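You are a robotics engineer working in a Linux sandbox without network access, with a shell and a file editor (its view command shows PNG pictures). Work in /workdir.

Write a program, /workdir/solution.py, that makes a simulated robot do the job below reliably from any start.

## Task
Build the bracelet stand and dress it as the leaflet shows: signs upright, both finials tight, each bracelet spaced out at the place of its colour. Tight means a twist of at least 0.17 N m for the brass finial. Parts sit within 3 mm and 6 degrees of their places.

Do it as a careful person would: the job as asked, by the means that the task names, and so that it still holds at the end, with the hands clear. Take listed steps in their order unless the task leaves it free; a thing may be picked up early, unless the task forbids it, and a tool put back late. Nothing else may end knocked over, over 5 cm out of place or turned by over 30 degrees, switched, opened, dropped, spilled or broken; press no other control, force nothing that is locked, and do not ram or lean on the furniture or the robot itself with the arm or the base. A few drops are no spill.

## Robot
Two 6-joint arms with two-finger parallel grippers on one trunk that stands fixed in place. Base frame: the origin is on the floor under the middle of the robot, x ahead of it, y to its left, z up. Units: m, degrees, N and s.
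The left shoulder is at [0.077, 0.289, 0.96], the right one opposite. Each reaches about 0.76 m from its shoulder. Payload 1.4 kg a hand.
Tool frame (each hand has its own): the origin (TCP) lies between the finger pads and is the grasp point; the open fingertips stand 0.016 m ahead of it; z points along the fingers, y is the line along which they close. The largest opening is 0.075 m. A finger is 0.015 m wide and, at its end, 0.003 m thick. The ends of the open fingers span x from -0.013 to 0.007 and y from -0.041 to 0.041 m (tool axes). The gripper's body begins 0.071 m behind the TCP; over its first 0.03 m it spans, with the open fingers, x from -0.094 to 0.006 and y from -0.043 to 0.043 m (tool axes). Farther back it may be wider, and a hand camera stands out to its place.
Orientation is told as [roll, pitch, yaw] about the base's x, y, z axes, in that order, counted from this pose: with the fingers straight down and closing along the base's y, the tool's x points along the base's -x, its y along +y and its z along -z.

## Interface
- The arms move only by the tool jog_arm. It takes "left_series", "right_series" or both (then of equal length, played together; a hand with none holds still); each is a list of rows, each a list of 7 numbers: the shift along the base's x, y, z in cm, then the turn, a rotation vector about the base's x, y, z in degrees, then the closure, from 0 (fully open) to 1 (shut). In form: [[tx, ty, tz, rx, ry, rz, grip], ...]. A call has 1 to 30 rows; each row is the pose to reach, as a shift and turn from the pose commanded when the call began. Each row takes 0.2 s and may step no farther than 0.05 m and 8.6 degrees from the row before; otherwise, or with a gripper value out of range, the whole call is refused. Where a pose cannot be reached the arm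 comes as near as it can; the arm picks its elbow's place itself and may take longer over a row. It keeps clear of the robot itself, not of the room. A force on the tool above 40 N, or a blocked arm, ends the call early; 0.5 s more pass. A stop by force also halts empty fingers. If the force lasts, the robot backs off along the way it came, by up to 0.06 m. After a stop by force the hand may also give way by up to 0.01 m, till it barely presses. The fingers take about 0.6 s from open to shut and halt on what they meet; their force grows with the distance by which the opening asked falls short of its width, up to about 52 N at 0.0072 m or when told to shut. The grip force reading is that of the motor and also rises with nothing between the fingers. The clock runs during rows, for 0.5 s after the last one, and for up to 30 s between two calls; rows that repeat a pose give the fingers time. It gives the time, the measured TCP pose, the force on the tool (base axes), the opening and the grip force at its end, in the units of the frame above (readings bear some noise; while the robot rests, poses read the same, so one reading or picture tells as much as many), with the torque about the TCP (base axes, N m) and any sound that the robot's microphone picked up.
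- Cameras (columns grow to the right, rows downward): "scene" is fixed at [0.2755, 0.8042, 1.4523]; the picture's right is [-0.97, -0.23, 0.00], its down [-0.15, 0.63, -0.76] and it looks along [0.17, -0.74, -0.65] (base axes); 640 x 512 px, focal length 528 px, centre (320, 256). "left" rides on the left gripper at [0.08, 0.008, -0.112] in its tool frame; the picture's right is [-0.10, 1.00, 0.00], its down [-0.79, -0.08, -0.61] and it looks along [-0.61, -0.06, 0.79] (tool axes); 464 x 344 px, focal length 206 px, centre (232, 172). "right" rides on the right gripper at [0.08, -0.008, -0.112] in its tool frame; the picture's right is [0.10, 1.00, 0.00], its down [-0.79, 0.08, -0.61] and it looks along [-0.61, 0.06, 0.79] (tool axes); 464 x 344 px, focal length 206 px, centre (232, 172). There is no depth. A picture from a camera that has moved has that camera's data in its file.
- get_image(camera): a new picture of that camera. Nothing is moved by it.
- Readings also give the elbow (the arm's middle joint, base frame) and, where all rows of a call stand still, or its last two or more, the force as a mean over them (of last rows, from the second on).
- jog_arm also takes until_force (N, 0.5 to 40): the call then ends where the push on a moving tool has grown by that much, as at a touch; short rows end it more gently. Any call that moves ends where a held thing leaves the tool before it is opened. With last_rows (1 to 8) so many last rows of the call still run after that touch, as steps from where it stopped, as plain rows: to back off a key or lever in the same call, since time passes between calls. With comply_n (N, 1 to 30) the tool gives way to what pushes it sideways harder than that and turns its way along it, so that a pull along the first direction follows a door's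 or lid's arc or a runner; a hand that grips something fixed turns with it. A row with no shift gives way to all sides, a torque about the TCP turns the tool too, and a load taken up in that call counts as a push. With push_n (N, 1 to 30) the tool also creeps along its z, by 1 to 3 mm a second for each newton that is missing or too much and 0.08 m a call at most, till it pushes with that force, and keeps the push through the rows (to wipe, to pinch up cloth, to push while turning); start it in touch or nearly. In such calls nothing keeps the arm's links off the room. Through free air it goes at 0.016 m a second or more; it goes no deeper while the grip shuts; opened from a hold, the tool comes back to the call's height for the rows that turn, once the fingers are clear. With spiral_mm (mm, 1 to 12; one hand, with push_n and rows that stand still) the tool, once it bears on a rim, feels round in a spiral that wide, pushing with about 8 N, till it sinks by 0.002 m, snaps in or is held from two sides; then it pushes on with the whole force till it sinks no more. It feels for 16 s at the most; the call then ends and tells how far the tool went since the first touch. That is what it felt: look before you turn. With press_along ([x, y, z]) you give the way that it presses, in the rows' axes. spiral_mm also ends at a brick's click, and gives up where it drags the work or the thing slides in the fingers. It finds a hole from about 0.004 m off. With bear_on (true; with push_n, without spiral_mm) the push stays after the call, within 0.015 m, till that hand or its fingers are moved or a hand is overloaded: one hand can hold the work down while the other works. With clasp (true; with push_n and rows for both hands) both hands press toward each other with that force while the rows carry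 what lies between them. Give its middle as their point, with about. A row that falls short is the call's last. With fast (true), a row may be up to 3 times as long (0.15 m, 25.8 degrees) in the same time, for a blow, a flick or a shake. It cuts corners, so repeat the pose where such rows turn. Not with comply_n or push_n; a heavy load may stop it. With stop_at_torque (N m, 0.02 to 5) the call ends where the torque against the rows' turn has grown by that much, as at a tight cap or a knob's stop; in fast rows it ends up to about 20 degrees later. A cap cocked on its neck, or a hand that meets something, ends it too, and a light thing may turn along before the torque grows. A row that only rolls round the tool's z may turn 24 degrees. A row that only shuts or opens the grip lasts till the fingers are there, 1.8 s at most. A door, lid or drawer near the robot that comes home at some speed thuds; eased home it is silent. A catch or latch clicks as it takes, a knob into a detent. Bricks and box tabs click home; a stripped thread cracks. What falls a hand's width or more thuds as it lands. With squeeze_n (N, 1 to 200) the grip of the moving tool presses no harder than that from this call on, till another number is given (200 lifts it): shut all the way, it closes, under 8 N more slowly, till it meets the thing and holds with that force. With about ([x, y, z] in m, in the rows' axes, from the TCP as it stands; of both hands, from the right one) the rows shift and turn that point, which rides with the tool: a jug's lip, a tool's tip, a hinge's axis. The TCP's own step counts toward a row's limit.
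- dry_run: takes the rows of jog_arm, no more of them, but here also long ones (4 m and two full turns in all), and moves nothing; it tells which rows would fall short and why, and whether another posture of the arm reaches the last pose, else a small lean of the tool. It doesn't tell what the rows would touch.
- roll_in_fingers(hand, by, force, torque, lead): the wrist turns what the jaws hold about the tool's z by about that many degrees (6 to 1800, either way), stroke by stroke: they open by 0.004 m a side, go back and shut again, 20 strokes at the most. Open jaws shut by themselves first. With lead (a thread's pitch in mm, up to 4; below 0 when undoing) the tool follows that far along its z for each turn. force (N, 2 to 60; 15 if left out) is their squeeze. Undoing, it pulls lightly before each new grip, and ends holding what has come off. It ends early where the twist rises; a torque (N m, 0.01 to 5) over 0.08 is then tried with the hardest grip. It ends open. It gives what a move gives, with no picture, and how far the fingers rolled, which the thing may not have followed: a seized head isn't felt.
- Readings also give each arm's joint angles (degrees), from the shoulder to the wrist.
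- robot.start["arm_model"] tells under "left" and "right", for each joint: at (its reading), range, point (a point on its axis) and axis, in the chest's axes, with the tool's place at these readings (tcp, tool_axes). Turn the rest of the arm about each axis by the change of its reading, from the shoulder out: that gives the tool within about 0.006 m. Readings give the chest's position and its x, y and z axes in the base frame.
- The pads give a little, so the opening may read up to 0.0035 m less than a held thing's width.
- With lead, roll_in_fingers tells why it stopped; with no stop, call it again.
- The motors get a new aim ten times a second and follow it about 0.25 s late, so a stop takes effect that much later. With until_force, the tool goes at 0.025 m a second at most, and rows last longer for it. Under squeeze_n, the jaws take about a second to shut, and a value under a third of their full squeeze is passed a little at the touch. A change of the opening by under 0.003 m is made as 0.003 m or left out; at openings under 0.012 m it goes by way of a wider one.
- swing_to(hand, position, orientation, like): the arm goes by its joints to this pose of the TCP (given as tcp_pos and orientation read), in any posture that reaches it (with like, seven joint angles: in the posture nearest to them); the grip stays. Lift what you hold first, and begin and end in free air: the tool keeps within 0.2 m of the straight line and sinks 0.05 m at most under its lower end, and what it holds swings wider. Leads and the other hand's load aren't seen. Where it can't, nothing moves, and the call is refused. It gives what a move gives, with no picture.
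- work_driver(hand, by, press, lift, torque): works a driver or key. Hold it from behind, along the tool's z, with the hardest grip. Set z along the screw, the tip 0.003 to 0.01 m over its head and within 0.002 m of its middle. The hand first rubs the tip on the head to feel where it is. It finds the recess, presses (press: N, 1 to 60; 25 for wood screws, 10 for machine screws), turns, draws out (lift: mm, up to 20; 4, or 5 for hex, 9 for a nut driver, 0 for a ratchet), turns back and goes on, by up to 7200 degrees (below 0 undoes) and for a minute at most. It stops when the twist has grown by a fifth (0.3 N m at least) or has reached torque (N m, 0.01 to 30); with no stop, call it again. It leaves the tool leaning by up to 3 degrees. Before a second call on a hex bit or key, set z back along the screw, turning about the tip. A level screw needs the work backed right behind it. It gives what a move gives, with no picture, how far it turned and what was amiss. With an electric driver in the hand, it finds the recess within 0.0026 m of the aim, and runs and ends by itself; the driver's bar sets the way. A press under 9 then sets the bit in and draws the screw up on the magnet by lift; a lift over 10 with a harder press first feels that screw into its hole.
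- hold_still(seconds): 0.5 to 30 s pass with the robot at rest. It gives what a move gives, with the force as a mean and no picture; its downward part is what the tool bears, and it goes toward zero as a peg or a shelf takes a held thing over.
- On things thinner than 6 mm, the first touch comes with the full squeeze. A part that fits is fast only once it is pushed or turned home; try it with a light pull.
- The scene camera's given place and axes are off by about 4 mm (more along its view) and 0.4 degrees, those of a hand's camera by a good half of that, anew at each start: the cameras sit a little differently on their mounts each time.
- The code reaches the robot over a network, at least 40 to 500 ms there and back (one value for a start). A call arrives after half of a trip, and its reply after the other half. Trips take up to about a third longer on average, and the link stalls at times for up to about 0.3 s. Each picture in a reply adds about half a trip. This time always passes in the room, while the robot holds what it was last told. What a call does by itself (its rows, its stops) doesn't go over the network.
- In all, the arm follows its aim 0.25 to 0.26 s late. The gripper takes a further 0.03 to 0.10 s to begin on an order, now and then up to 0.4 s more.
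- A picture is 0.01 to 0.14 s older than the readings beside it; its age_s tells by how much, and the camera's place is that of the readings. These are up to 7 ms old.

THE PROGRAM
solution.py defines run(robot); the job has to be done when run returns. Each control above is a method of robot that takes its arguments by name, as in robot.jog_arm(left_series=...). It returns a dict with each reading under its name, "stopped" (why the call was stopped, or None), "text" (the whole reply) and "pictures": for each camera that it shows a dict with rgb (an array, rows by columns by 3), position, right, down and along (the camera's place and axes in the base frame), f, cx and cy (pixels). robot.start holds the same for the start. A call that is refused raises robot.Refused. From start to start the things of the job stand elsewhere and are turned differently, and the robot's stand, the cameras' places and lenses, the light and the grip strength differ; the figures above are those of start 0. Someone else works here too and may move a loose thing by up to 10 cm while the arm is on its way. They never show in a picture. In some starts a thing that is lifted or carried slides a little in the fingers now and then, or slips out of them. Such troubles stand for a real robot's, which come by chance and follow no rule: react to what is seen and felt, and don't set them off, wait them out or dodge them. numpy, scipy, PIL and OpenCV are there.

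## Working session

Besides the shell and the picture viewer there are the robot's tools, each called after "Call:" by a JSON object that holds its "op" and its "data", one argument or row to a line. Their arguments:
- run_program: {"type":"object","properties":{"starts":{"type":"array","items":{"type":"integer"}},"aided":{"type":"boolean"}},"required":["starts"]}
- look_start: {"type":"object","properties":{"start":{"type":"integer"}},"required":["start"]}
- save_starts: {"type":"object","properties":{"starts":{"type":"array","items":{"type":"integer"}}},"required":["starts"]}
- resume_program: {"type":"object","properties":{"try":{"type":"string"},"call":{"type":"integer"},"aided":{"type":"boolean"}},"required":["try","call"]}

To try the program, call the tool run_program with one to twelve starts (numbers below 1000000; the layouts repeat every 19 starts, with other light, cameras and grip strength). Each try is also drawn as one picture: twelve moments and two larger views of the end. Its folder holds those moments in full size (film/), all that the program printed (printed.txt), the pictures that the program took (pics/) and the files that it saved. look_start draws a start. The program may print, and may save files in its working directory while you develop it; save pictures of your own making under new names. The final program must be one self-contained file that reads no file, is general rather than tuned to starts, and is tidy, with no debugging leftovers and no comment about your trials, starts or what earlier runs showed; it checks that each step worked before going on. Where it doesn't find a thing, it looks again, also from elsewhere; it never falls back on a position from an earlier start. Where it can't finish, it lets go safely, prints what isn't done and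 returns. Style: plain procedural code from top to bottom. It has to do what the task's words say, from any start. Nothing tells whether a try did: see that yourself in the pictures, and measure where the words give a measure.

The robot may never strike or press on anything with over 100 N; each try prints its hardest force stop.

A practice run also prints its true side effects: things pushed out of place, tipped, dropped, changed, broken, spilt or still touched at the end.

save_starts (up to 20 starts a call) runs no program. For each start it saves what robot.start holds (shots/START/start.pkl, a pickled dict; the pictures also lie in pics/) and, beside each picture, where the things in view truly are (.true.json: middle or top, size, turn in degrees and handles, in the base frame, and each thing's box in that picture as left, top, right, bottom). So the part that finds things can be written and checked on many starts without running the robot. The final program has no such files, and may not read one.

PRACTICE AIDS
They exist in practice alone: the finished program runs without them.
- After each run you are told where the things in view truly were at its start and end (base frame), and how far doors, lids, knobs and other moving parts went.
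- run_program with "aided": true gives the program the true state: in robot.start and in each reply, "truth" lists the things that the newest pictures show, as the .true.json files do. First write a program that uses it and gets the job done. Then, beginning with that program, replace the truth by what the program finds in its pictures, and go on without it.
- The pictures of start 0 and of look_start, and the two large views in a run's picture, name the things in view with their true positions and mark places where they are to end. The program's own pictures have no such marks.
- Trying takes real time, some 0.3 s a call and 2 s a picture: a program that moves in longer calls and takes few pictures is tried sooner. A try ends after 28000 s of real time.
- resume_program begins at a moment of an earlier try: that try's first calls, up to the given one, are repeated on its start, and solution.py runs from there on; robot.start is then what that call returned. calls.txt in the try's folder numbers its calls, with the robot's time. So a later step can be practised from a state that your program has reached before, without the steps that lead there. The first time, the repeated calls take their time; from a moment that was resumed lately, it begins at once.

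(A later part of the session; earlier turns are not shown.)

```bash
cd /workdir/dev; cat src/p3_vision.py
```

```text
# ---------------------------------------------------------------- pictures

def colour_tables():
    """For each colour bin: how much likelier each material is than the background, and which dye it shows."""
    bins = np.stack(np.meshgrid(*[low + (np.arange(n) + 0.5) * step for low, step, n in COLOUR_BINS], indexing="ij"), -1)
    bins, model = bins.reshape(-1, 1, 3), np.array(list(MATERIALS.values()))
    spread = np.sqrt(model[:, 3:] ** 2 + (np.array([0.015, 0.02, 0]) * (0.7 - np.minimum(bins[..., 2:], 0))) ** 2)
    likely = np.exp(-0.5 * (((bins - model[:, :3]) / spread) ** 2).sum(-1)) / spread.prod(-1) + 1
    verdicts = np.clip(np.log(2 * likely / (likely.mean(1) + likely[:, 0])[:, None]) / 1.5, -1, 1)
    walnut, oak, paper, laced = [verdicts[:, MATERIAL[name]] for name in ("walnut", "oak", "paper", "laced")]
    tints, rays = bins[:, 0, :2] - LACE, np.array(list(HUES.values())) - LACE
    dyes = (unit(tints) @ unit(rays).T > 0.95) & ((np.linalg.norm(tints, axis=1) > 0.3) & (np.maximum(walnut, oak) < 0.3))[:, None]
    laced[:] = np.max([2 * dyes.any(1) - 1, laced, 0.5 * paper], 0)
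    return verdicts.astype(np.float32), dyes


LACE = (0.12, -0.17)
HUES = {"teal": (-1.0, 0.08), "blue": (-0.4, 0.6), "purple": (0.43, 0.55), "red": (0.85, -0.02),
        "orange": (0.75, -0.52), "yellow": (0.22, -1.1), "green": (-0.6, -0.6)}
COLOUR_BINS = [(-1.0, 0.025, 104), (-1.5, 0.03, 84), (-3.0, 0.25, 14)]
COLOUR_TABLE, DYE_TABLE = colour_tables()


def project(picture, X):
    return X[..., :2] / np.maximum(X[..., 2:], 1e-3) * picture["f"] + picture["centre"]


def in_sight(picture, X, pixels):
    """Whether points fall on a part of the picture that the gripper leaves free, and their places in it."""
    rows, columns = picture["free"].shape
    u = np.clip(pixels[..., 0] + 0.5, 0, columns - 1).astype(np.int32)
    v = np.clip(pixels[..., 1] + 0.5, 0, rows - 1).astype(np.int32)
    place = v * columns + u
    return picture["free"].ravel()[place] & (X[..., 2] > 0.02), place


def gripper_pieces(width):
    """Corners of convex pieces (tool frame) that cover the fingers and the gripper's body."""
    tip = np.array([[5, 0, 15], [-10, 0, 15], [5, 3, 15], [5, 8, -12], [-26, 0, -8], [5, 0, -30]]) / 1000
    root = np.array([[5, 8, -12], [5, 24, -50], [5, 0, -60], [5, 14, -70], [-26, 0, -8], [-48, 0, -29], [-92, 0, -48]]) / 1000
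    body = np.array([[x, y, z] for x, z in ((7, -64), (7, -95), (-94, -50), (-94, -95)) for y in (-44, 44)]) / 1000
    return [(piece + [0, width / 2, 0]) * [1, side, 1] for piece in (tip, root) for side in (-1, 1)] + [body]


def develop(shot, hand, mount, width, way):
    """A picture made ready for fitting: colour bins, edge directions and the part that the gripper leaves free."""
    seen_from = pose(Rotation.from_matrix(np.array([shot["right"], shot["down"], shot["along"]]).T).as_matrix(), shot["position"])
    smooth = cv2.GaussianBlur(shot["rgb"].astype(np.float32), (0, 0), 0.6)
    picture = {"hand": hand, "q": inverse(hand, seen_from @ inv(CAMERA_MOUNT[hand])), "way": way, "width": width,
               "smooth": np.round(smooth).astype(np.uint8), "f": shot["f"], "centre": np.array([shot["cx"], shot["cy"]]) - 0.5}
    free = np.zeros(smooth.shape[:2], np.uint8)
    free[3:-3, 3:-3] = 1
    for piece in gripper_pieces(width):
        outline = cv2.convexHull(np.round(project(picture, put(inv(mount), piece))).astype(np.int32))
        cv2.fillPoly(free, [outline], 0)
        cv2.polylines(free, [outline], True, 0, 5)
    picture["free"] = free > 0
    shade = np.log(smooth + 12)
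    du, dv = cv2.Sobel(shade, cv2.CV_32F, 1, 0) / 8, cv2.Sobel(shade, cv2.CV_32F, 0, 1) / 8
    uu, vv, uv = [cv2.GaussianBlur(product.sum(-1), (0, 0), 1.3) for product in (du * du, dv * dv, du * dv)]
    picture["grain"] = np.float16(np.stack([uu - vv, 2 * uv], -1) / (uu + vv + 0.004)[..., None]).reshape(-1, 2)
    return picture


def tints_of(picture, places=slice(None)):
    """Log red/green, log blue/green and log brightness of pixels."""
    shade = np.log(picture["smooth"].reshape(-1, 3)[places] + np.float32(12))
    return shade @ np.float32([[1, 0, 1 / 3], [-1, -1, 1 / 3], [0, 1, 1 / 3]])


def table_pixels(picture, eye):
    """Tints of the pixels that look at the stretch of table in front of the robot."""
    x, y = np.meshgrid(np.arange(0.3, 0.72, 0.01), np.arange(-0.5, 0.6, 0.01))
    X = put(inv(eye), np.stack([x.ravel(), y.ravel(), np.full(x.size, TABLE_Z)], -1))
    seen, place = in_sight(picture, X, project(picture, X))
    return tints_of(picture, place[seen])


def balance(picture, eye, cast):
    """Refer the colours to those of the table top, and bin them."""
    tints = table_pixels(picture, eye)
    tints = tints[np.abs(tints[:, :2] - cast[:2]).max(1) < 0.06]
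    level = np.percentile(tints[:, 2], 75) if len(tints) > 150 else cast[2]
    tints = (tints_of(picture) - np.float32([cast[0], cast[1], level])).T
    index = [np.clip((tint - low) / step, 0, n - 1).astype(int) for tint, (low, step, n) in zip(tints, COLOUR_BINS)]
    picture["bins"] = np.ravel_multi_index(index, [n for _, _, n in COLOUR_BINS]).astype(np.int32)


# ---------------------------------------------------------------- fitting shapes to pictures

def first_hit(eye, ways, frames, halves):
    """How far along each way from the eye it meets each box, in lengths of that way."""
    back = inv(frames)
    start, ways = put(back, [eye]), ways @ np.swapaxes(back[:, :3, :3], 1, 2) + 1e-12
    a, b = (-halves[:, None] - start) / ways, (halves[:, None] - start) / ways
    enter, leave = np.minimum(a, b).max(-1), np.maximum(a, b).min(-1)
    return np.where((enter < leave) & (enter > 0), enter, np.inf)


def view_of(picture, eye, covers=()):
    """A picture with its camera's pose, and the depth at which known things (kind, pose) cover it."""
    view = {"picture": picture, "eye": eye, "depth": np.full(picture["free"].size, 9, np.float16)}
    for kind, T in covers:
        cover(view, kind, T)
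    return view


def cover(view, kind, T):
    picture = view["picture"]
    depth = view["depth"].reshape(picture["free"].shape)
    for frame, half in zip(inv(view["eye"]) @ T @ SHAPES[kind]["frames"], SHAPES[kind]["cores"] + 0.001):
        corners = put(frame, CORNERS * half)
        pixels = np.clip(project(picture, corners), 0, depth.shape[::-1])
        (u0, v0), (u1, v1) = pixels.min(0).astype(int), np.ceil(pixels.max(0)).astype(int)
        if corners[:, 2].max() > 0 and u1 > u0 and v1 > v0:
            flat = (np.stack(np.meshgrid(np.arange(u0, u1, 2), np.arange(v0, v1, 2)), -1) + 0.5 - picture["centre"]) / picture["f"]
            hits = first_hit(np.zeros(3), np.insert(flat.reshape(-1, 2), 2, 1, 1), frame[None], half[None]).reshape(flat.shape[:2])
            depth[v0:v1, u0:u1] = np.minimum(depth[v0:v1, u0:u1], hits.repeat(2, 0).repeat(2, 1)[:v1 - v0, :u1 - u0])


def edges_in_view(view, T, edges):
    """Pixels and normals of edge samples at poses T in the camera, and which are outlines or creases in sight."""
    picture = view["picture"]
    X, turn = put(T, edges[:, :3]), np.swapaxes(T[..., :3, :3], -1, -2)
    eye = inv(T)[..., None, :3, 3]
    sight = unit(edges[:, :3] - eye)
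    a, b = (sight * edges[:, 6:9]).sum(-1), (sight * edges[:, 9:12]).sum(-1)
    pixels, along = project(picture, X), edges[:, 3:6] @ turn
    normal = unit((along[..., :2] * X[..., 2:] - X[..., :2] * along[..., 2:])[..., ::-1] * [1, -1])
    seen, place = in_sight(picture, X, pixels)
    seen &= view["depth"][place] > X[..., 2] - 0.004
    outline = seen & np.where(edges[:, 12] > 0, a * b < 0, (np.minimum(a, b) < -0.1) & ((a * b < 0) | (a == b)))
    crease = seen & ~outline & (edges[:, 12] == 0) & (np.maximum(a, b) < 0)
    return pixels, normal, place, outline, crease


def likeness(kind, poses, views, samples=120):
    """How well a shape at each pose fits the colours and edges of the views (-1 to 1), and how much of it is seen."""
    skin, edges = SHAPES[kind]["skin"][:samples], SHAPES[kind]["edges"][:2 * samples]
    sums = np.zeros((4, len(poses)))
    for view in views:
        picture, cameras = view["picture"], inv(view["eye"]) @ poses
        ahead = np.nonzero(cameras[:, 2, 3] > 0.3 * np.linalg.norm(cameras[:, :3, 3], axis=1))[0]
        for some in np.array_split(ahead, len(ahead) // 1000 + 1):
            T = cameras[some]
            X = put(T, skin[:, :3])
            seen, place = in_sight(picture, X, project(picture, X))
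            facing = -(unit(X) * (skin[:, 3:6] @ np.swapaxes(T[:, :3, :3], 1, 2))).sum(-1)
            near = 1 / np.maximum(np.linalg.norm(T[:, :3, 3], axis=1), 0.3) ** 2
            weight = seen * np.maximum(facing, 0) * (view["depth"][place] > X[..., 2] - 0.004)
            sums[0, some] += near * (weight * COLOUR_TABLE[picture["bins"][place], skin[:, 6].astype(int)]).sum(1)
            sums[1, some] += near * weight.sum(1)
            _, normal, place, outline, _ = edges_in_view(view, T, edges)
            grain = picture["grain"][place]
            agree = grain[..., 0] * (normal[..., 0] ** 2 - normal[..., 1] ** 2) + grain[..., 1] * 2 * normal.prod(-1)
            sums[2, some] += near * (outline * agree).sum(1)
            sums[3, some] += near * outline.sum(1)
    doubt = 0.25 * len(skin)
    return sums[0] / (sums[1] + doubt), sums[2] / (sums[3] + doubt)


def trace(view, kind, T, reach):
    """Look across each visible edge sample for the nearest clear edge in the picture."""
    picture, form = view["picture"], SHAPES[kind]
    edges = form["edges"]
    pixels, normal, _, outline, crease = edges_in_view(view, inv(view["eye"]) @ T, edges)
    seen = np.nonzero(outline | crease & (reach < 4))[0]
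    eye = (inv(T) @ view["eye"])[:3, 3]
    seen = seen[(first_hit(eye, edges[seen, :3] - eye, form["frames"], form["cores"]) > 0.995).all(0)]
    if not len(seen):
        return None
    pixels, normal, steps = pixels[seen], normal[seen], np.arange(-reach - 1, reach + 1.01, 0.5)
    profile = np.float32(0)
    for aside in (-1.2, 0, 1.2):
        where = (pixels[:, None] + normal[:, None] * steps[:, None] + aside * normal[:, None, ::-1] * [1, -1]).astype(np.float32)
        profile = profile + cv2.remap(picture["smooth"], where[..., 0], where[..., 1], cv2.INTER_LINEAR, borderMode=cv2.BORDER_REPLICATE) / 3
    slope = np.linalg.norm(profile[:, 2:] - profile[:, :-2], axis=-1)
    before, peak, after, steps = slope[:, :-2], slope[:, 1:-1], slope[:, 2:], steps[2:-2]
    strength = peak / (profile[:, 2:-2].mean(-1) + 25) * ((peak >= before) & (peak >= after))
    best = (np.sqrt(strength) * np.exp(-0.5 * (steps / (0.8 * reach)) ** 2)).argmax(1)
    a, b, c, strength = [array[np.arange(len(best)), best] for array in (before, peak, after, strength)]
    offset = steps[best] + 0.5 * np.clip(0.5 * (a - c) / (a - 2 * b + c - 1e-6), -0.5, 0.5)
    return {"points": edges[seen, :3], "pixels": pixels + normal * offset[:, None], "normal": normal, "which": seen,
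            "weight": np.clip((strength - 0.04) / 0.2, 0, 1) * np.where(outline[seen], 1, 0.4), "outline": outline[seen]}


def refine(kind, start, views, spread, reach=4, axes=None, guess=None):
    """Fit a shape's pose to the edges in the views. The pose may leave the start by the spread (3 mm, 3 degrees)
    in the given axes. Gives the pose, the share of outline found, its number of samples and the fit's information."""
    axes = pose(p=start[:3, 3]) if axes is None else axes
    stiffness = np.diag((np.array(spread, float) * np.repeat([0.001, np.pi / 180], 3)) ** -2.0)
    T, reaches = start if guess is None else guess, [reach * 0.62 ** k for k in range(8) if reach * 0.62 ** k > 2.2] + [2, 2]
    for reach in reaches:
        traces = [(view, trace(view, kind, T, reach)) for view in views]
        traces = [(view, found) for view, found in traces if found]
        if not traces:
            return start, 0.0, 0, np.zeros((6, 6))
        scale = max(0.35 * reach - 0.1, 0.6)
        for _ in range(3):
            information, pull, misses = np.zeros((6, 6)), np.zeros(6), []
            for view, found in traces:
                camera = inv(view["eye"]) @ axes
                local = put(inv(axes) @ T, found["points"])
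                X, normal = put(camera, local), found["normal"]
                miss = ((found["pixels"] - project(view["picture"], X)) * normal).sum(1)
                slope = np.c_[normal, -(normal * X[:, :2]).sum(1) / X[:, 2]] * view["picture"]["f"] / X[:, 2:] @ camera[:3, :3]
                J = np.c_[slope, np.cross(local, slope)]
                weight = found["weight"] / (1 + (miss / scale) ** 2) ** 2 / (2 * scale) ** 2
                information += J.T @ (J * weight[:, None])
                pull += J.T @ (weight * miss)
                misses.append(((np.abs(miss) < 1) & (found["weight"] > 0.1))[found["outline"]])
            off = inv(axes) @ T @ inv(start) @ axes
            step = np.linalg.solve(information + stiffness, pull - stiffness @ np.r_[off[:3, 3], np.radians(turn_of(off))])
            T = axes @ pose(rot(np.degrees(step[3:])), step[:3]) @ inv(axes) @ T
    hits = np.concatenate(misses)
    return T, hits.sum() / (len(hits) + 3), len(hits), information


# ---------------------------------------------------------------- finding things on the table

CELL = 0.004
SHARES_ROOM = [{"bracelet", "tray"}, {"short post", "tall post", "holder"}, {"cream sign", "black sign", "red sign", "rack"}]
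TABLE = np.array([[0.1, -0.8], [1.0, 0.8]])


def on_table(points, margin):
    return ((points[..., :2] >= TABLE[0] + margin) & (points[..., :2] <= TABLE[1] - margin)).all(-1)


def chart(views, low, high):
    """A grid over part of the table, for which the views' verdicts on each material are gathered height by height."""
    return {"views": views, "low": np.array(low), "size": np.ceil((np.array(high) - low) / CELL).astype(int), "layers": {}}


def layer(grid, level):
    if level not in grid["layers"]:
        x, y = np.meshgrid(*[grid["low"][k] + CELL * np.arange(grid["size"][k]) for k in (0, 1)], indexing="ij")
        points = np.stack([x.ravel(), y.ravel(), np.full(x.size, TABLE_Z + 2 * CELL * level)], -1)
        total, weights = np.zeros((x.size, len(MATERIALS)), np.float32), np.full(x.size, 1, np.float32)
        for view in grid["views"]:
            X = put(inv(view["eye"]), points)
            seen, place = in_sight(view["picture"], X, project(view["picture"], X))
            seen = np.nonzero(seen & (view["depth"][place] > X[:, 2] - 0.01))[0]
            weight = (np.maximum((X[seen] ** 2).sum(1), 0.09) ** -1.5).astype(np.float32) / 3
            total[seen] += weight[:, None] * COLOUR_TABLE[view["picture"]["bins"][place[seen]]]
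            weights[seen] += weight
        grid["layers"][level] = (total / weights[:, None]).T.reshape(-1, *x.shape).copy()
    return grid["layers"][level]


def yaws_for(kind, rest):
    period = RESTS[kind][rest][1]
    return spaced(period / 2, np.clip(0.35 / SHAPES[kind]["radius"], 5, 15))


def hunches(kind, rest, grid, count):
    """The poses on the grid, lying in one way, whose colours fit best."""
    resting, skin = RESTS[kind][rest][0], SHAPES[kind]["skin"]
    best, best_yaw = np.full(grid["size"], -1.0), np.zeros(grid["size"])
    for yaw in yaws_for(kind, rest):
        T = spin(z=yaw) @ resting
        shown = skin[skin[:, 3:6] @ T[:3, :3].T @ [-0.5, 0, 0.85] > 0.2][:48]
        score = np.zeros(grid["size"], np.float32)
        for (x, y, z), material in zip(put(T, shown[:, :3]) / CELL, shown[:, 6].astype(int)):
            score += np.roll(layer(grid, round(z / 2))[material], (-round(x), -round(y)), (0, 1)) / len(shown)
        best_yaw[score > best], best = yaw, np.maximum(best, score)
    cells = np.argwhere((best >= cv2.dilate(best, np.ones((3, 3)))) & (best > -0.3))
    cells = cells[np.argsort(-best[tuple(cells.T)])]
    cells = cells[on_table(grid["low"] + CELL * cells, 0.0)][:count]
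    places = np.c_[grid["low"] + CELL * cells, np.full(len(cells), TABLE_Z)]
    return pose(rot(best_yaw[tuple(cells.T)][:, None] * AXES[2]), places) @ resting


def scatter(T, spread, count, axes=None):
    """Poses strewn about a pose by the spread (3 mm, 3 degrees) in the given axes; the first is the pose itself."""
    steps = np.random.default_rng(1).normal(size=(count, 6)) * spread * (np.arange(count) > 0)[:, None]
    axes = pose(p=T[:3, 3]) if axes is None else axes
    return axes @ nudge(steps) @ inv(axes) @ T


def best_views(views, T, count=5):
    """The views that show a place from nearest and with least in the way."""
    merits = []
    for view in views:
        X = put(inv(view["eye"]), T[:3, 3] + CORNERS * 0.02)
        seen, place = in_sight(view["picture"], X, project(view["picture"], X))
        merits.append((seen & (view["depth"][place] > X[:, 2] - 0.03)).mean() / np.linalg.norm(X[0]) ** 2)
    return [views[k] for k in np.argsort(merits)[::-1][:count] if merits[k] > 0]


def settle_on(kind, T, views, spread):
    """Search about a pose, then fit the edges. Gives the pose and its merit."""
    for part in (1, 0.4):
        poses = scatter(T, part * np.array(spread), 120)
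        T = poses[np.argmax(sum(likeness(kind, poses, views, 60)))]
    T, found, _, _ = refine(kind, T, views, np.maximum(spread, 0.3), 3)
    colour, edge = likeness(kind, T[None], views, 200)
    return T, float(found + colour[0] + 2 * edge[0]) / 4


def closeness(kind, T, views):
    """How closely clear edges and the right colours lie where a thing at this pose would show them (up to 1)."""
    marks = [np.zeros(3)]
    for view in views:
        if found := trace(view, kind, T, 2):
            miss = ((found["pixels"] - project(view["picture"], put(inv(view["eye"]) @ T, found["points"]))) * found["normal"]).sum(1)
            marks.append((np.sqrt(found["weight"]) * np.exp(-(miss / 0.7) ** 2))[found["outline"]])
    return float(0.75 * np.concatenate(marks).mean() + 0.25 * likeness(kind, T[None], views, 200)[0][0])


def track(kind, start, views, spread, axes=None):
    """Fit a thing that is seen from near by: where it should be, unless a pose about there fits clearly better."""
    poses = scatter(start, spread, 400, axes)
    guesses = [start, start, *poses[np.argsort(-sum(likeness(kind, poses, views, 60)))[:3]]]
    fits = [refine(kind, start, views, spread, reach, axes, guess)[0] for guess, reach in zip(guesses, (3, 8, 5, 5, 5))]
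    merits = np.array([closeness(kind, T, views) for T in fits])
    best = np.argmax(merits + [0.08, 0, 0, 0, 0])
    return fits[best], merits[best]


def is_vacant(kind, poses, without=()):
    """Whether a thing could be at each pose, given those that are known."""
    mates = [other for group in SHARES_ROOM if kind in group for other in group - {kind}]
    skip = [name for name, thing in THINGS.items() if thing["kind"] in mates or thing["state"] in ("held", "guessed") or name in without]
    centres = np.array([thing["pose"][:3, 3] for name, thing in THINGS.items() if name not in skip])
    apart = np.linalg.norm(poses[..., None, :3, 3] - centres, axis=-1).min(-1)
    return (thing_room(kind, poses, ["table", *skip]) > -0.005) & (apart > min(0.02, SHAPES[kind]["radius"]) * (1 + 4 * (kind == "tray")))


def try_poses(kind, rest, poses, scores, views, tries):
    """Fit the most promising of these poses. Gives (merit, rest, pose) for each."""
    radius, found, taken = SHAPES[kind]["radius"], [], []
    slack, turn = max(4, 40 * radius), np.clip(0.25 / radius, 2.5, 10)
    spread = [slack, slack, 2 if rest == "upright" and kind != "tray" else 0, 0, 0, turn]
    poses = poses[np.argsort(-scores)[:200]]
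    for T in poses[is_vacant(kind, poses)]:
        if len(taken) < tries and all(gap(T, other)[0] > 0.0045 * slack for other in taken):
            taken.append(T)
            T, merit = settle_on(kind, T, best_views(views, T), spread)
            found.append((merit, rest, T))
    return found


def find(kind, views, rests, tries=6):
    """Likely poses of a kind of thing anywhere on the table."""
    grid, found = chart(views, TABLE[0] - 0.05, TABLE[1]), []
    for rest in rests:
        poses = hunches(kind, rest, grid, 200)
        found += try_poses(kind, rest, poses, sum(likeness(kind, poses, views, 60)), views, tries)
    return found


def search(kind, views, rests, centre, reach):
    """The same near one place, by trying every pose there."""
    steps, found = spaced(reach, max(0.005, 0.06 * SHAPES[kind]["radius"])), []
    places = np.array([[centre[0] + x, centre[1] + y, TABLE_Z] for x in steps for y in steps if np.hypot(x, y) <= reach])
    near = best_views(views, pose(p=centre), 4)
    for rest in rests:
        poses = np.vstack([moved(spin(z=yaw) @ RESTS[kind][rest][0], places) for yaw in yaws_for(kind, rest)])
        found += try_poses(kind, rest, poses, sum(likeness(kind, poses, near, 30)), views, 3)
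    return found


def hues_of(T, views):
    """For a bracelet, the share of its outside that shows each colour; white is the lack of any."""
    skin, dyes = SHAPES["bracelet"]["skin"], [np.zeros((20, len(HUES)))]
    skin = skin[skin[:, 6] == MATERIAL["laced"]]
    for view in best_views(views, T, 8):
        camera = inv(view["eye"]) @ T
        X = put(camera, skin[:, :3])
        seen, place = in_sight(view["picture"], X, project(view["picture"], X))
        seen &= (view["depth"][place] > X[:, 2] - 0.006) & ((unit(X) * (skin[:, 3:6] @ camera[:3, :3].T)).sum(1) < -0.2)
        dyes.append(DYE_TABLE[view["picture"]["bins"][place[seen]]])
    shares = np.sqrt(np.vstack(dyes).mean(0))
    return dict(zip([*HUES, "white"], [*shares, 0.45 - shares.max()]))


def find_table(grid):
    """Note the stretch that the table top covers."""
    bare = cv2.morphologyEx((layer(grid, 0)[MATERIAL["table"]] > 0.15).astype(np.uint8), cv2.MORPH_OPEN, np.ones((3, 3)))
    x, y = [grid["low"][k] + CELL * np.arange(grid["size"][k]) for k in (0, 1)]
    near = x[np.argmax(bare[:, np.abs(y) < 0.55].mean(1) > 0.12)]
    across = y[bare[(x > near) & (x < near + 0.4)].mean(0) > 0.3]
    TABLE[:] = [[near, across.min(initial=-0.5)], [near + 0.65, across.max(initial=0.5)]]


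def odd_spots(views):
    """Places on the table where something lies that isn't known, the oddest first."""
    grid = chart(views, TABLE[0] + 0.008, TABLE[1] - 0.02)
    odd = cv2.GaussianBlur(np.maximum(0.2 - layer(grid, 0)[MATERIAL["table"]], 0), (0, 0), 4)
    cells, spots = np.argwhere(odd > -1)[np.argsort(-odd.ravel())[:np.count_nonzero(odd > 0.1)]], []
    places = np.c_[grid["low"] + CELL * cells, np.full(len(cells), TABLE_Z + 0.02)]
    places = places[room_round(places[:, None], 0.0, ["table", "unknown"]) > 0.01] if len(cells) else places
    while len(places):
        spots.append(places[0])
        places = places[np.linalg.norm(places - places[0], axis=1) > 0.05]
    return spots
```

```bash
cd /workdir/dev; cat src/p4_calib.py src/p7_look.py
```

```text
# ---------------------------------------------------------------- where the hands truly are

# An arm's errors (degrees and mm), row by row: joint zeros, its mount's shift and turn, its camera's shift and turn,
# and the joints' backlash, flex and play. Each has a usual value and a spread.
ERROR_MEAN = np.array([[0, 0.37, 0.29, -0.3, 0, 0], [0, 0, 0, 0, -0.97, 0], [0, 0, 0, 0, 0, 0],
                       [-0.12, -0.02, 0, -0.01, -0.05, -0.05], [0, -0.04, -0.05, -0.18, 0, 0], [0, 0, 0, -0.14, -0.19, 0]])
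ERROR_SPREAD = np.array([[0.6, 0.6, 0.6, 2.5, 2, 3], [8, 5, 2.5, 0.3, 0.35, 0], [0.4, 0.4, 0.4, 0.3, 0.3, 0.3],
                         [0.07] * 6, [0, 0.03, 0.03, 0.2, 0.2, 0], [0, 0, 0, 0.15, 0.15, 0]])
ARMS = {hand: {"errors": ERROR_MEAN, "mount": CAMERA_MOUNT[hand]} for hand in SIDE}


def joint_error(hand, q, way, errors):
    zeros, _, _, backlash, flex, play = errors
    torque = weight_torque(hand, q)
    return zeros + backlash * way + flex * torque + play * np.tanh(10 * torque)


def mount_error(hand, errors):
    return pose(p=shoulder(hand)) @ nudge(errors[1]) @ pose(p=-shoulder(hand))


def true_tool(hand, q, way=0.0, errors=None):
    """The pose of the tool at these joint readings, after the joints last moved this way."""
    errors = ARMS[hand]["errors"] if errors is None else errors
    return mount_error(hand, errors) @ forward(hand, q + joint_error(hand, q, way, errors))


def joints_for(hand, T, way=0.0):
    """The joint readings at which the tool truly has this pose; NaN where there are none."""
    errors = ARMS[hand]["errors"]
    q = inverse(hand, inv(mount_error(hand, errors)) @ T)
    return q - joint_error(hand, q - errors[0], way, errors)


def camera_on(hand, errors=None):
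    errors = ARMS[hand]["errors"] if errors is None else errors
    return nudge(errors[2]) @ ARMS[hand]["mount"]


def eye_of(picture, errors=None):
    return true_tool(picture["hand"], picture["q"], picture["way"], errors) @ camera_on(picture["hand"], errors)


def fit_mount(hand, pictures):
    """Find the camera's place on the gripper from pictures of the open fingers."""
    views = [view_of({**picture, "free": np.ones_like(picture["free"])}, CAMERA_MOUNT[hand]) for picture in pictures]
    fingers = refine("fingers", np.eye(4), views, [2.5, 2.5, 2.5, 0.02, 0.02, 0.02], 10)[0]
    ARMS[hand]["mount"] = inv(fingers) @ CAMERA_MOUNT[hand]


def fit_cast(hand, pictures):
    """Find the colour that this camera gives to the table top."""
    tints = np.vstack([table_pixels(picture, eye_of(picture)) for picture in pictures])
    ARMS[hand]["cast"] = np.median(tints[tints[:, 2] > np.percentile(tints[:, 2], 45)], 0)
    for picture in pictures:
        balance(picture, eye_of(picture), ARMS[hand]["cast"])


def rough_errors(hand, pictures):
    """Search for the joint zeros at which all pictures show the base in one place. Gives that pose, or None."""
    ARMS[hand]["errors"] = ERROR_MEAN
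    fit_cast(hand, pictures)
    views = [view_of(picture, eye_of(picture)) for picture in pictures]
    poses = hunches("slab", "upright", chart(views, (0.1, -0.5), (0.85, 0.55)), 20)
    if not len(poses):
        return None
    start = poses[np.argmax(sum(likeness("slab", poses, views)))]
    random, mean, spread = np.random.default_rng(2), np.zeros(12), np.eye(12)
    for _ in range(9):
        z = random.multivariate_normal(mean, spread, 250)
        errors = np.repeat(ERROR_MEAN[:, None], len(z), 1)
        errors[0] += z[:, :6] * ERROR_SPREAD[0]
        errors[1, :, :3] += z[:, 6:9] * ERROR_SPREAD[1, :3]
        poses = start @ nudge(np.c_[25 * z[:, 9:11], np.zeros((len(z), 3)), 5 * z[:, 11]])
        score = sum(sum(likeness("slab", view["eye"] @ inv(eye_of(view["picture"], errors)) @ poses, [view], 80)) for view in views)
        best = np.argsort(0.03 * (z[:, :9] ** 2).sum(1) - score)[:30]
        mean, spread = z[best].mean(0), 0.75 * np.cov(z[best].T) + 0.25 * spread
    ARMS[hand]["errors"] = errors[:, best].mean(1)
    return poses[best[0]]


def sighting(picture, kind, T, reach):
    """The base's pose in the camera by one picture alone, or None if that isn't clear."""
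    view = view_of(picture, eye_of(picture))
    T, share, count, information = refine(kind, T, [view], [10, 10, 10, 3, 3, 3], reach, view["eye"])
    if share < 0.8 or count < 60:
        return None
    noise = np.diag(np.repeat([0.0003, np.radians(0.06)], 3) ** 2) * (1 if kind == "base" else 25)
    weight = np.linalg.cholesky(np.linalg.inv(np.linalg.inv(information + np.eye(6)) + noise)).T
    return picture["q"], picture["way"], inv(view["eye"]) @ T, weight


def fit_errors(sightings, base):
    """Fit the arms' errors and the base's pose to the sightings of each hand. Gives the pose and each one's misfit."""
    stacks = {hand: [np.array(part) for part in zip(*found)] for hand, found in sightings.items()}
    errors_in = lambda z: zip(stacks, ERROR_MEAN + ERROR_SPREAD * z[3:].reshape(-1, 6, 6))
    base_in = lambda z: base @ nudge(np.array([z[0], z[1], 0, 0, 0, z[2]]))

    def misfits(z):
        rows = []
        for hand, errors in errors_in(z):
            q, way, seen, weight = stacks[hand]
            off = seen @ inv(base_in(z)) @ true_tool(hand, q, way, errors) @ camera_on(hand, errors)
            rows.append(np.einsum("nij,nj->ni", weight, np.c_[off[:, :3, 3], np.radians(turn_of(off))]))
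        return np.vstack(rows)

    def eased(z):
        rows = misfits(z)
        return np.r_[(rows / (1 + (rows ** 2).sum(1, keepdims=True) / 25) ** 0.35).ravel(), z[3:]]

    start = [(ARMS[hand]["errors"] - ERROR_MEAN).ravel() / np.maximum(ERROR_SPREAD.ravel(), 1e-6) for hand in stacks]
    z = least_squares(eased, np.concatenate([np.zeros(3)] + start), ftol=1e-3, max_nfev=30).x
    for hand, errors in errors_in(z):
        ARMS[hand]["errors"] = errors
    return base_in(z), np.linalg.norm(misfits(z), axis=1)


def calibrate(pictures, base, rounds=(("base", 5), ("base", 3))):
    """Improve the errors of the arms that took these pictures. Gives the base's pose, or None if they don't agree on one."""
    for kind, reach in rounds:
        found = {}
        for picture in pictures:
            found.setdefault(picture["hand"], []).extend(filter(None, [sighting(picture, kind, base, reach)]))
        if min(map(len, found.values())) < 4:
            return None
        base, misfits = fit_errors(found, pose(rot([0, 0, yaw_of(base)]), np.r_[base[:2, 3], TABLE_Z + 0.028]))
    return base if np.median(misfits) < 5 else None


def first_calibration(hand, pictures):
    """The same for an arm of which nothing is known yet."""
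    base = rough_errors(hand, pictures)
    if base is None or (base := calibrate(pictures, base, (("slab", 8), ("slab", 5)))) is None:
        return None
    views = best_views([view_of(picture, eye_of(picture)) for picture in pictures], base, 8)
    fits = [settle_on("base", base @ spin(z=yaw), views, [2, 2, 0, 0, 0, 1]) for yaw in (0, 90, 180, 270)]
    return calibrate(pictures, max(fits, key=lambda fit: fit[1])[0])


# ---------------------------------------------------------------- looking round

# Tool poses of the left hand (mirrored for the right) from which the whole table is seen: x, y, z, heading, tilt, lean.
SURVEY = [(0.25, 0.52, 1.0, 0, 2, 0), (0.25, 0.28, 1.0, 0, 2, 0), (0.25, 0.05, 1.0, 0, 4, 0), (0.42, 0.07, 1.03, 0, 22, 0),
          (0.42, 0.32, 1.03, 0, 15, 0), (0.42, 0.55, 1.03, 0, 20, 0), (0.56, 0.42, 1.04, -15, 38, 0), (0.52, 0.2, 1.03, -75, 25, -20),
          (0.4, 0.2, 1.03, -90, 25, -10), (0.3, 0.15, 1.03, -50, 20, 0), (0.36, 0.0, 1.03, 20, 25, 20), (0.3, 0.12, 1.06, 0, 35, 0),
          (0.45, 0.3, 1.03, 70, 10, 20)]
# For each kind that is searched for: the merit that a find needs, and the names of its things.
STOCK = {"leaflet": (0.1, ["leaflet"]), "bar": (0.4, ["bar 1", "bar 2"]), "tall post": (0.35, ["tall post"]),
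         "red sign": (0.4, ["red sign"]), "tray": (0.3, ["tray 1", "tray 2"]), "collar": (0.45, ["collar 1", "collar 2"]),
         "finial": (0.5, ["finial 1", "finial 2"]), "bracelet": (0.42, [f"bracelet {k}" for k in range(8)])}
REST_POSE = (0.17, 0.52, 1.05, 55, 10, 0)
OUTLOOKS = np.array([downward(heading, tilt, lean) for heading in range(-135, 136, 15) for tilt in range(-15, 61, 15) for lean in (-25, 0, 25)])


def posture(hand, x, y, z, heading, tilt, lean):
    s = SIDE[hand]
    return inverse(hand, moved(downward(s * heading, tilt, s * lean), [x, s * y, z]))


def make_way(robot, hand):
    """Send the other arm to its resting place."""
    rest = posture(OTHER[hand], *REST_POSE)
    if np.abs(ARMS[OTHER[hand]]["q"] - rest).max() > 5:
        travel(robot, OTHER[hand], rest)


def covers(*without):
    return [(thing["kind"], thing["pose"]) for name, thing in THINGS.items()
            if name not in without and thing["state"] not in ("held", "guessed")]


def look_at(robot, hand, point, distance, earlier=(), without=()):
    """A view of a point from about that far, from another side than the earlier views; None if there is no such place."""
    camera = camera_on(hand)
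    sight = put(camera, [[0, -0.35 * distance, 0.94 * distance]])
    tools = moved(OUTLOOKS, point - put(OUTLOOKS, sight)[:, 0])
    q, eyes = joints_for(hand, tools), (tools @ camera)[:, :3, 3]
    sides = unit(eyes - point)
    cost = strain(q) + np.abs(q - ARMS[hand]["q"]).max(1) / 120 + 2 * (sides[:, 2] - 0.85) ** 2
    for view in earlier:
        cost = cost + 3 * np.exp(-((sides - unit(view["eye"][:3, 3] - point)) ** 2).sum(1) / 0.25)
    unseen = [name for name, thing in THINGS.items() if name in without or thing["state"] == "guessed"]
    for k in np.argsort(cost)[:min(120, np.isfinite(cost).sum())]:
        line = np.linspace(eyes[k], point + 0.05 * sides[k], 20)
        if load_room(hand, q[k]) > 0.025 and room_round(line, 0.0, unseen) > 0.008:
            make_way(robot, hand)
            travel(robot, hand, q[k])
            picture = snap(robot, hand)
            return view_of(picture, eye_of(picture), covers(*without))
    return None


def circle(robot, hand, point, distance, count, without=()):
    """Views of a point from several sides."""
    views = []
    for _ in range(count):
        views += filter(None, [look_at(robot, hand, point, distance, views, without)])
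    return views


def nearer_hand(point):
    return "left" if point[1] > 0 else "right"


def survey(robot, hand):
    """Picture the table from high up with one hand and learn its arm's errors. Gives the pictures and the base's pose."""
    make_way(robot, hand)
    grip(robot, hand, FULL_OPEN)
    pictures = []
    for place in SURVEY[::5]:
        travel(robot, hand, posture(hand, *place))
        pictures.append(snap(robot, hand))
    fit_mount(hand, pictures)
    grip(robot, hand, 0.0)
    for place in SURVEY[::-1]:
        travel(robot, hand, posture(hand, *place))
        pictures.append(snap(robot, hand))
    base = rough_errors(hand, pictures)
    if base is not None:
        pictures += [view["picture"] for view in circle(robot, hand, base[:3, 3], 0.41, 4)]
        base = first_calibration(hand, pictures)
    if base is None:
        raise RuntimeError(f"the {hand} camera didn't show the base clearly")
    return pictures, base


def enter(name, kind, T, views, rest="upright", state="loose"):
    THINGS[name] = {"kind": kind, "pose": T, "rest": rest, "state": state}
    for view in views:
        cover(view, kind, T)


def missing(kind):
    return [name for name in STOCK[kind][1] if name not in THINGS]


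def accept(kind, found, views, extra=0.0):
    """Enter the clearest of these finds as things that were missing. Tells whether there were any."""
    before = missing(kind)
    for merit, rest, T in sorted(found, key=lambda entry: -entry[0]):
        if missing(kind) and merit >= STOCK[kind][0] + extra and is_vacant(kind, T):
            enter(missing(kind)[0], kind, T, views, rest)
    return missing(kind) != before


def gather(kind, views):
    if missing(kind):
        accept(kind, find(kind, views, ["upright"]), views)


def gather_bracelets(views):
    """Bracelets lie or stand on the table, or stand in the pockets of the trays."""
    if missing("bracelet"):
        accept("bracelet", find("bracelet", views, ["upright", "lying"], 12), views, 0.1)
    gather("tray", views)
    pockets = [THINGS[name]["pose"] @ shift(x=x / 1000, z=0.03) for name in STOCK["tray"][1] if name in THINGS for x in POCKET_X]
    while missing("bracelet") and pockets:
        found = try_poses("bracelet", "upright", np.array(pockets), np.zeros(len(pockets)), views, len(pockets))
        if not accept("bracelet", found, views):
            break


def gather_signs(views):
    """The red sign is the easiest to see; the others stand in the rack's other slots."""
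    gather("red sign", views)
    if "red sign" in THINGS and "rack" not in THINGS:
        red = THINGS["red sign"]["pose"]
        red = THINGS["red sign"]["pose"] = red @ spin(z=180 * (red[0, 0] < 0))
        slots = [red @ shift(x=0.04 * k) for k in range(-2, 3)]
        fits = {kind: [settle_on(kind, T, best_views(views, T), [1.5, 1.5, 0.5, 0, 0, 1]) for T in slots] for kind in ("cream sign", "black sign")}
        orders = [(i, j) for i in range(5) for j in range(5) if len({i, j, 2}) == 3 and np.ptp([i, j, 2]) == 2]
        i, j = max(orders, key=lambda order: fits["cream sign"][order[0]][1] + fits["black sign"][order[1]][1])
        enter("cream sign", "cream sign", fits["cream sign"][i][0], views)
        enter("black sign", "black sign", fits["black sign"][j][0], views)
        enter("rack", "rack", slots[(i + j + 2) // 3] @ shift(z=-0.022), views, state="fixed")


def gather_posts(views):
    """The tall post is the easier to see; the short one stands next to it in the holder."""
    gather("tall post", views)
    if "tall post" in THINGS and "holder" not in THINGS:
        tall = THINGS["tall post"]["pose"]
        poses = np.array([tall @ spin(z=yaw) @ shift(y=0.06) for yaw in range(0, 360, 3)])
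        T = poses[np.argmax(sum(likeness("short post", poses, best_views(views, tall @ shift(z=0.06), 12))))]
        THINGS["tall post"]["pose"] = T @ shift(y=-0.06)
        enter("short post", "short post", T, views)
        enter("holder", "holder", T @ shift(y=-0.03, z=0.009), views, state="fixed")


def gather_tall(views):
    gather("leaflet", views)
    gather("bar", views)
    gather_posts(views)
    if "leaflet" in THINGS and "holder" in THINGS:
        THINGS["unknown"]["kind"] = "low clutter"


def take_stock(views):
    """Find in the views all that isn't known yet. Gives the names of what is still missing."""
    gather_tall(views)
    gather_signs(views)
    gather_bracelets(views)
    gather("collar", views)
    gather("finial", views)
    for kind, rest in (("bracelet", "lying"), ("finial", "upright"), ("collar", "upright"), ("bracelet", "upright")):
        if missing(kind):
            spots = odd_spots(views)[:60 // len(yaws_for(kind, rest)) + 6]
            accept(kind, [entry for spot in spots for entry in search(kind, views, [rest], spot, 0.045)], views, 0.05)
    gather("tray", views)
    return [name for kind in STOCK for name in missing(kind)]


def start_afresh(pictures, base):
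    """Forget all but the table and the base. Gives the pictures' views."""
    for name in list(THINGS)[1:]:
        del THINGS[name]
    THINGS["unknown"] = {"kind": "high clutter", "pose": shift(z=TABLE_Z), "state": "guessed"}
    views = [view_of(picture, eye_of(picture), covers()) for picture in pictures]
    if views:
        find_table(chart(views, (0.1, -0.8), (1.0, 0.8)))
        enter("base", "base", base, views)
    return views


def name_bracelets(views):
    """Give each bracelet the name of its colour."""
    rings = [THINGS.pop(name) for name in STOCK["bracelet"][1]]
    shares = [hues_of(ring["pose"], views) for ring in rings]
    for k, colour in zip(*linear_sum_assignment([list(share.values()) for share in shares], maximize=True)):
        THINGS[list(shares[k])[colour] + " bracelet"] = rings[k]


def look_round(robot):
    """Learn the arms' errors and where everything is: first from high up, then from nearer."""
    start_afresh([], None)
    (left, seen_left), (right, seen_right) = survey(robot, "left"), survey(robot, "right")
    pictures, base = left + right, blend(seen_left, seen_right, [0.5])[0]
    for hand, seen in zip(SIDE, (seen_left, seen_right)):
        ARMS[hand]["errors"][1, :2] += 1000 * (base - seen)[:2, 3]
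    if (base := calibrate(pictures, base, (("base", 7), ("base", 4)))) is not None:
        gather_tall(start_afresh(pictures, base))
        for hand in ("right", "left"):
            spots = [[TABLE[0, 0] + x, SIDE[hand] * y, TABLE_Z] for x, y in ((0.1, 0.2), (0.1, 0.33), (0.1, 0.46), (0.36, 0.45), (0.42, 0.27))]
            views = circle(robot, hand, base[:3, 3], 0.23, 6, ["base"]) + [look_at(robot, hand, np.array(spot), 0.27) for spot in spots]
            pictures += [view["picture"] for view in views if view]
        base = calibrate(pictures, base)
    if base is None:
        raise RuntimeError("the pictures don't agree on where the base is")
    views, visited = start_afresh(pictures, base), [np.zeros(3)]
    for _ in range(4):
        if not (unseen := take_stock(views)):
            del THINGS["unknown"]
            name_bracelets(views)
            return views
        for spot in [spot for spot in odd_spots(views) if np.linalg.norm(spot - visited, axis=1).min() > 0.04][:3]:
            visited.append(spot)
            views += circle(robot, nearer_hand(spot), spot, 0.24, 3)
    raise RuntimeError("not found: " + ", ".join(unseen))
```

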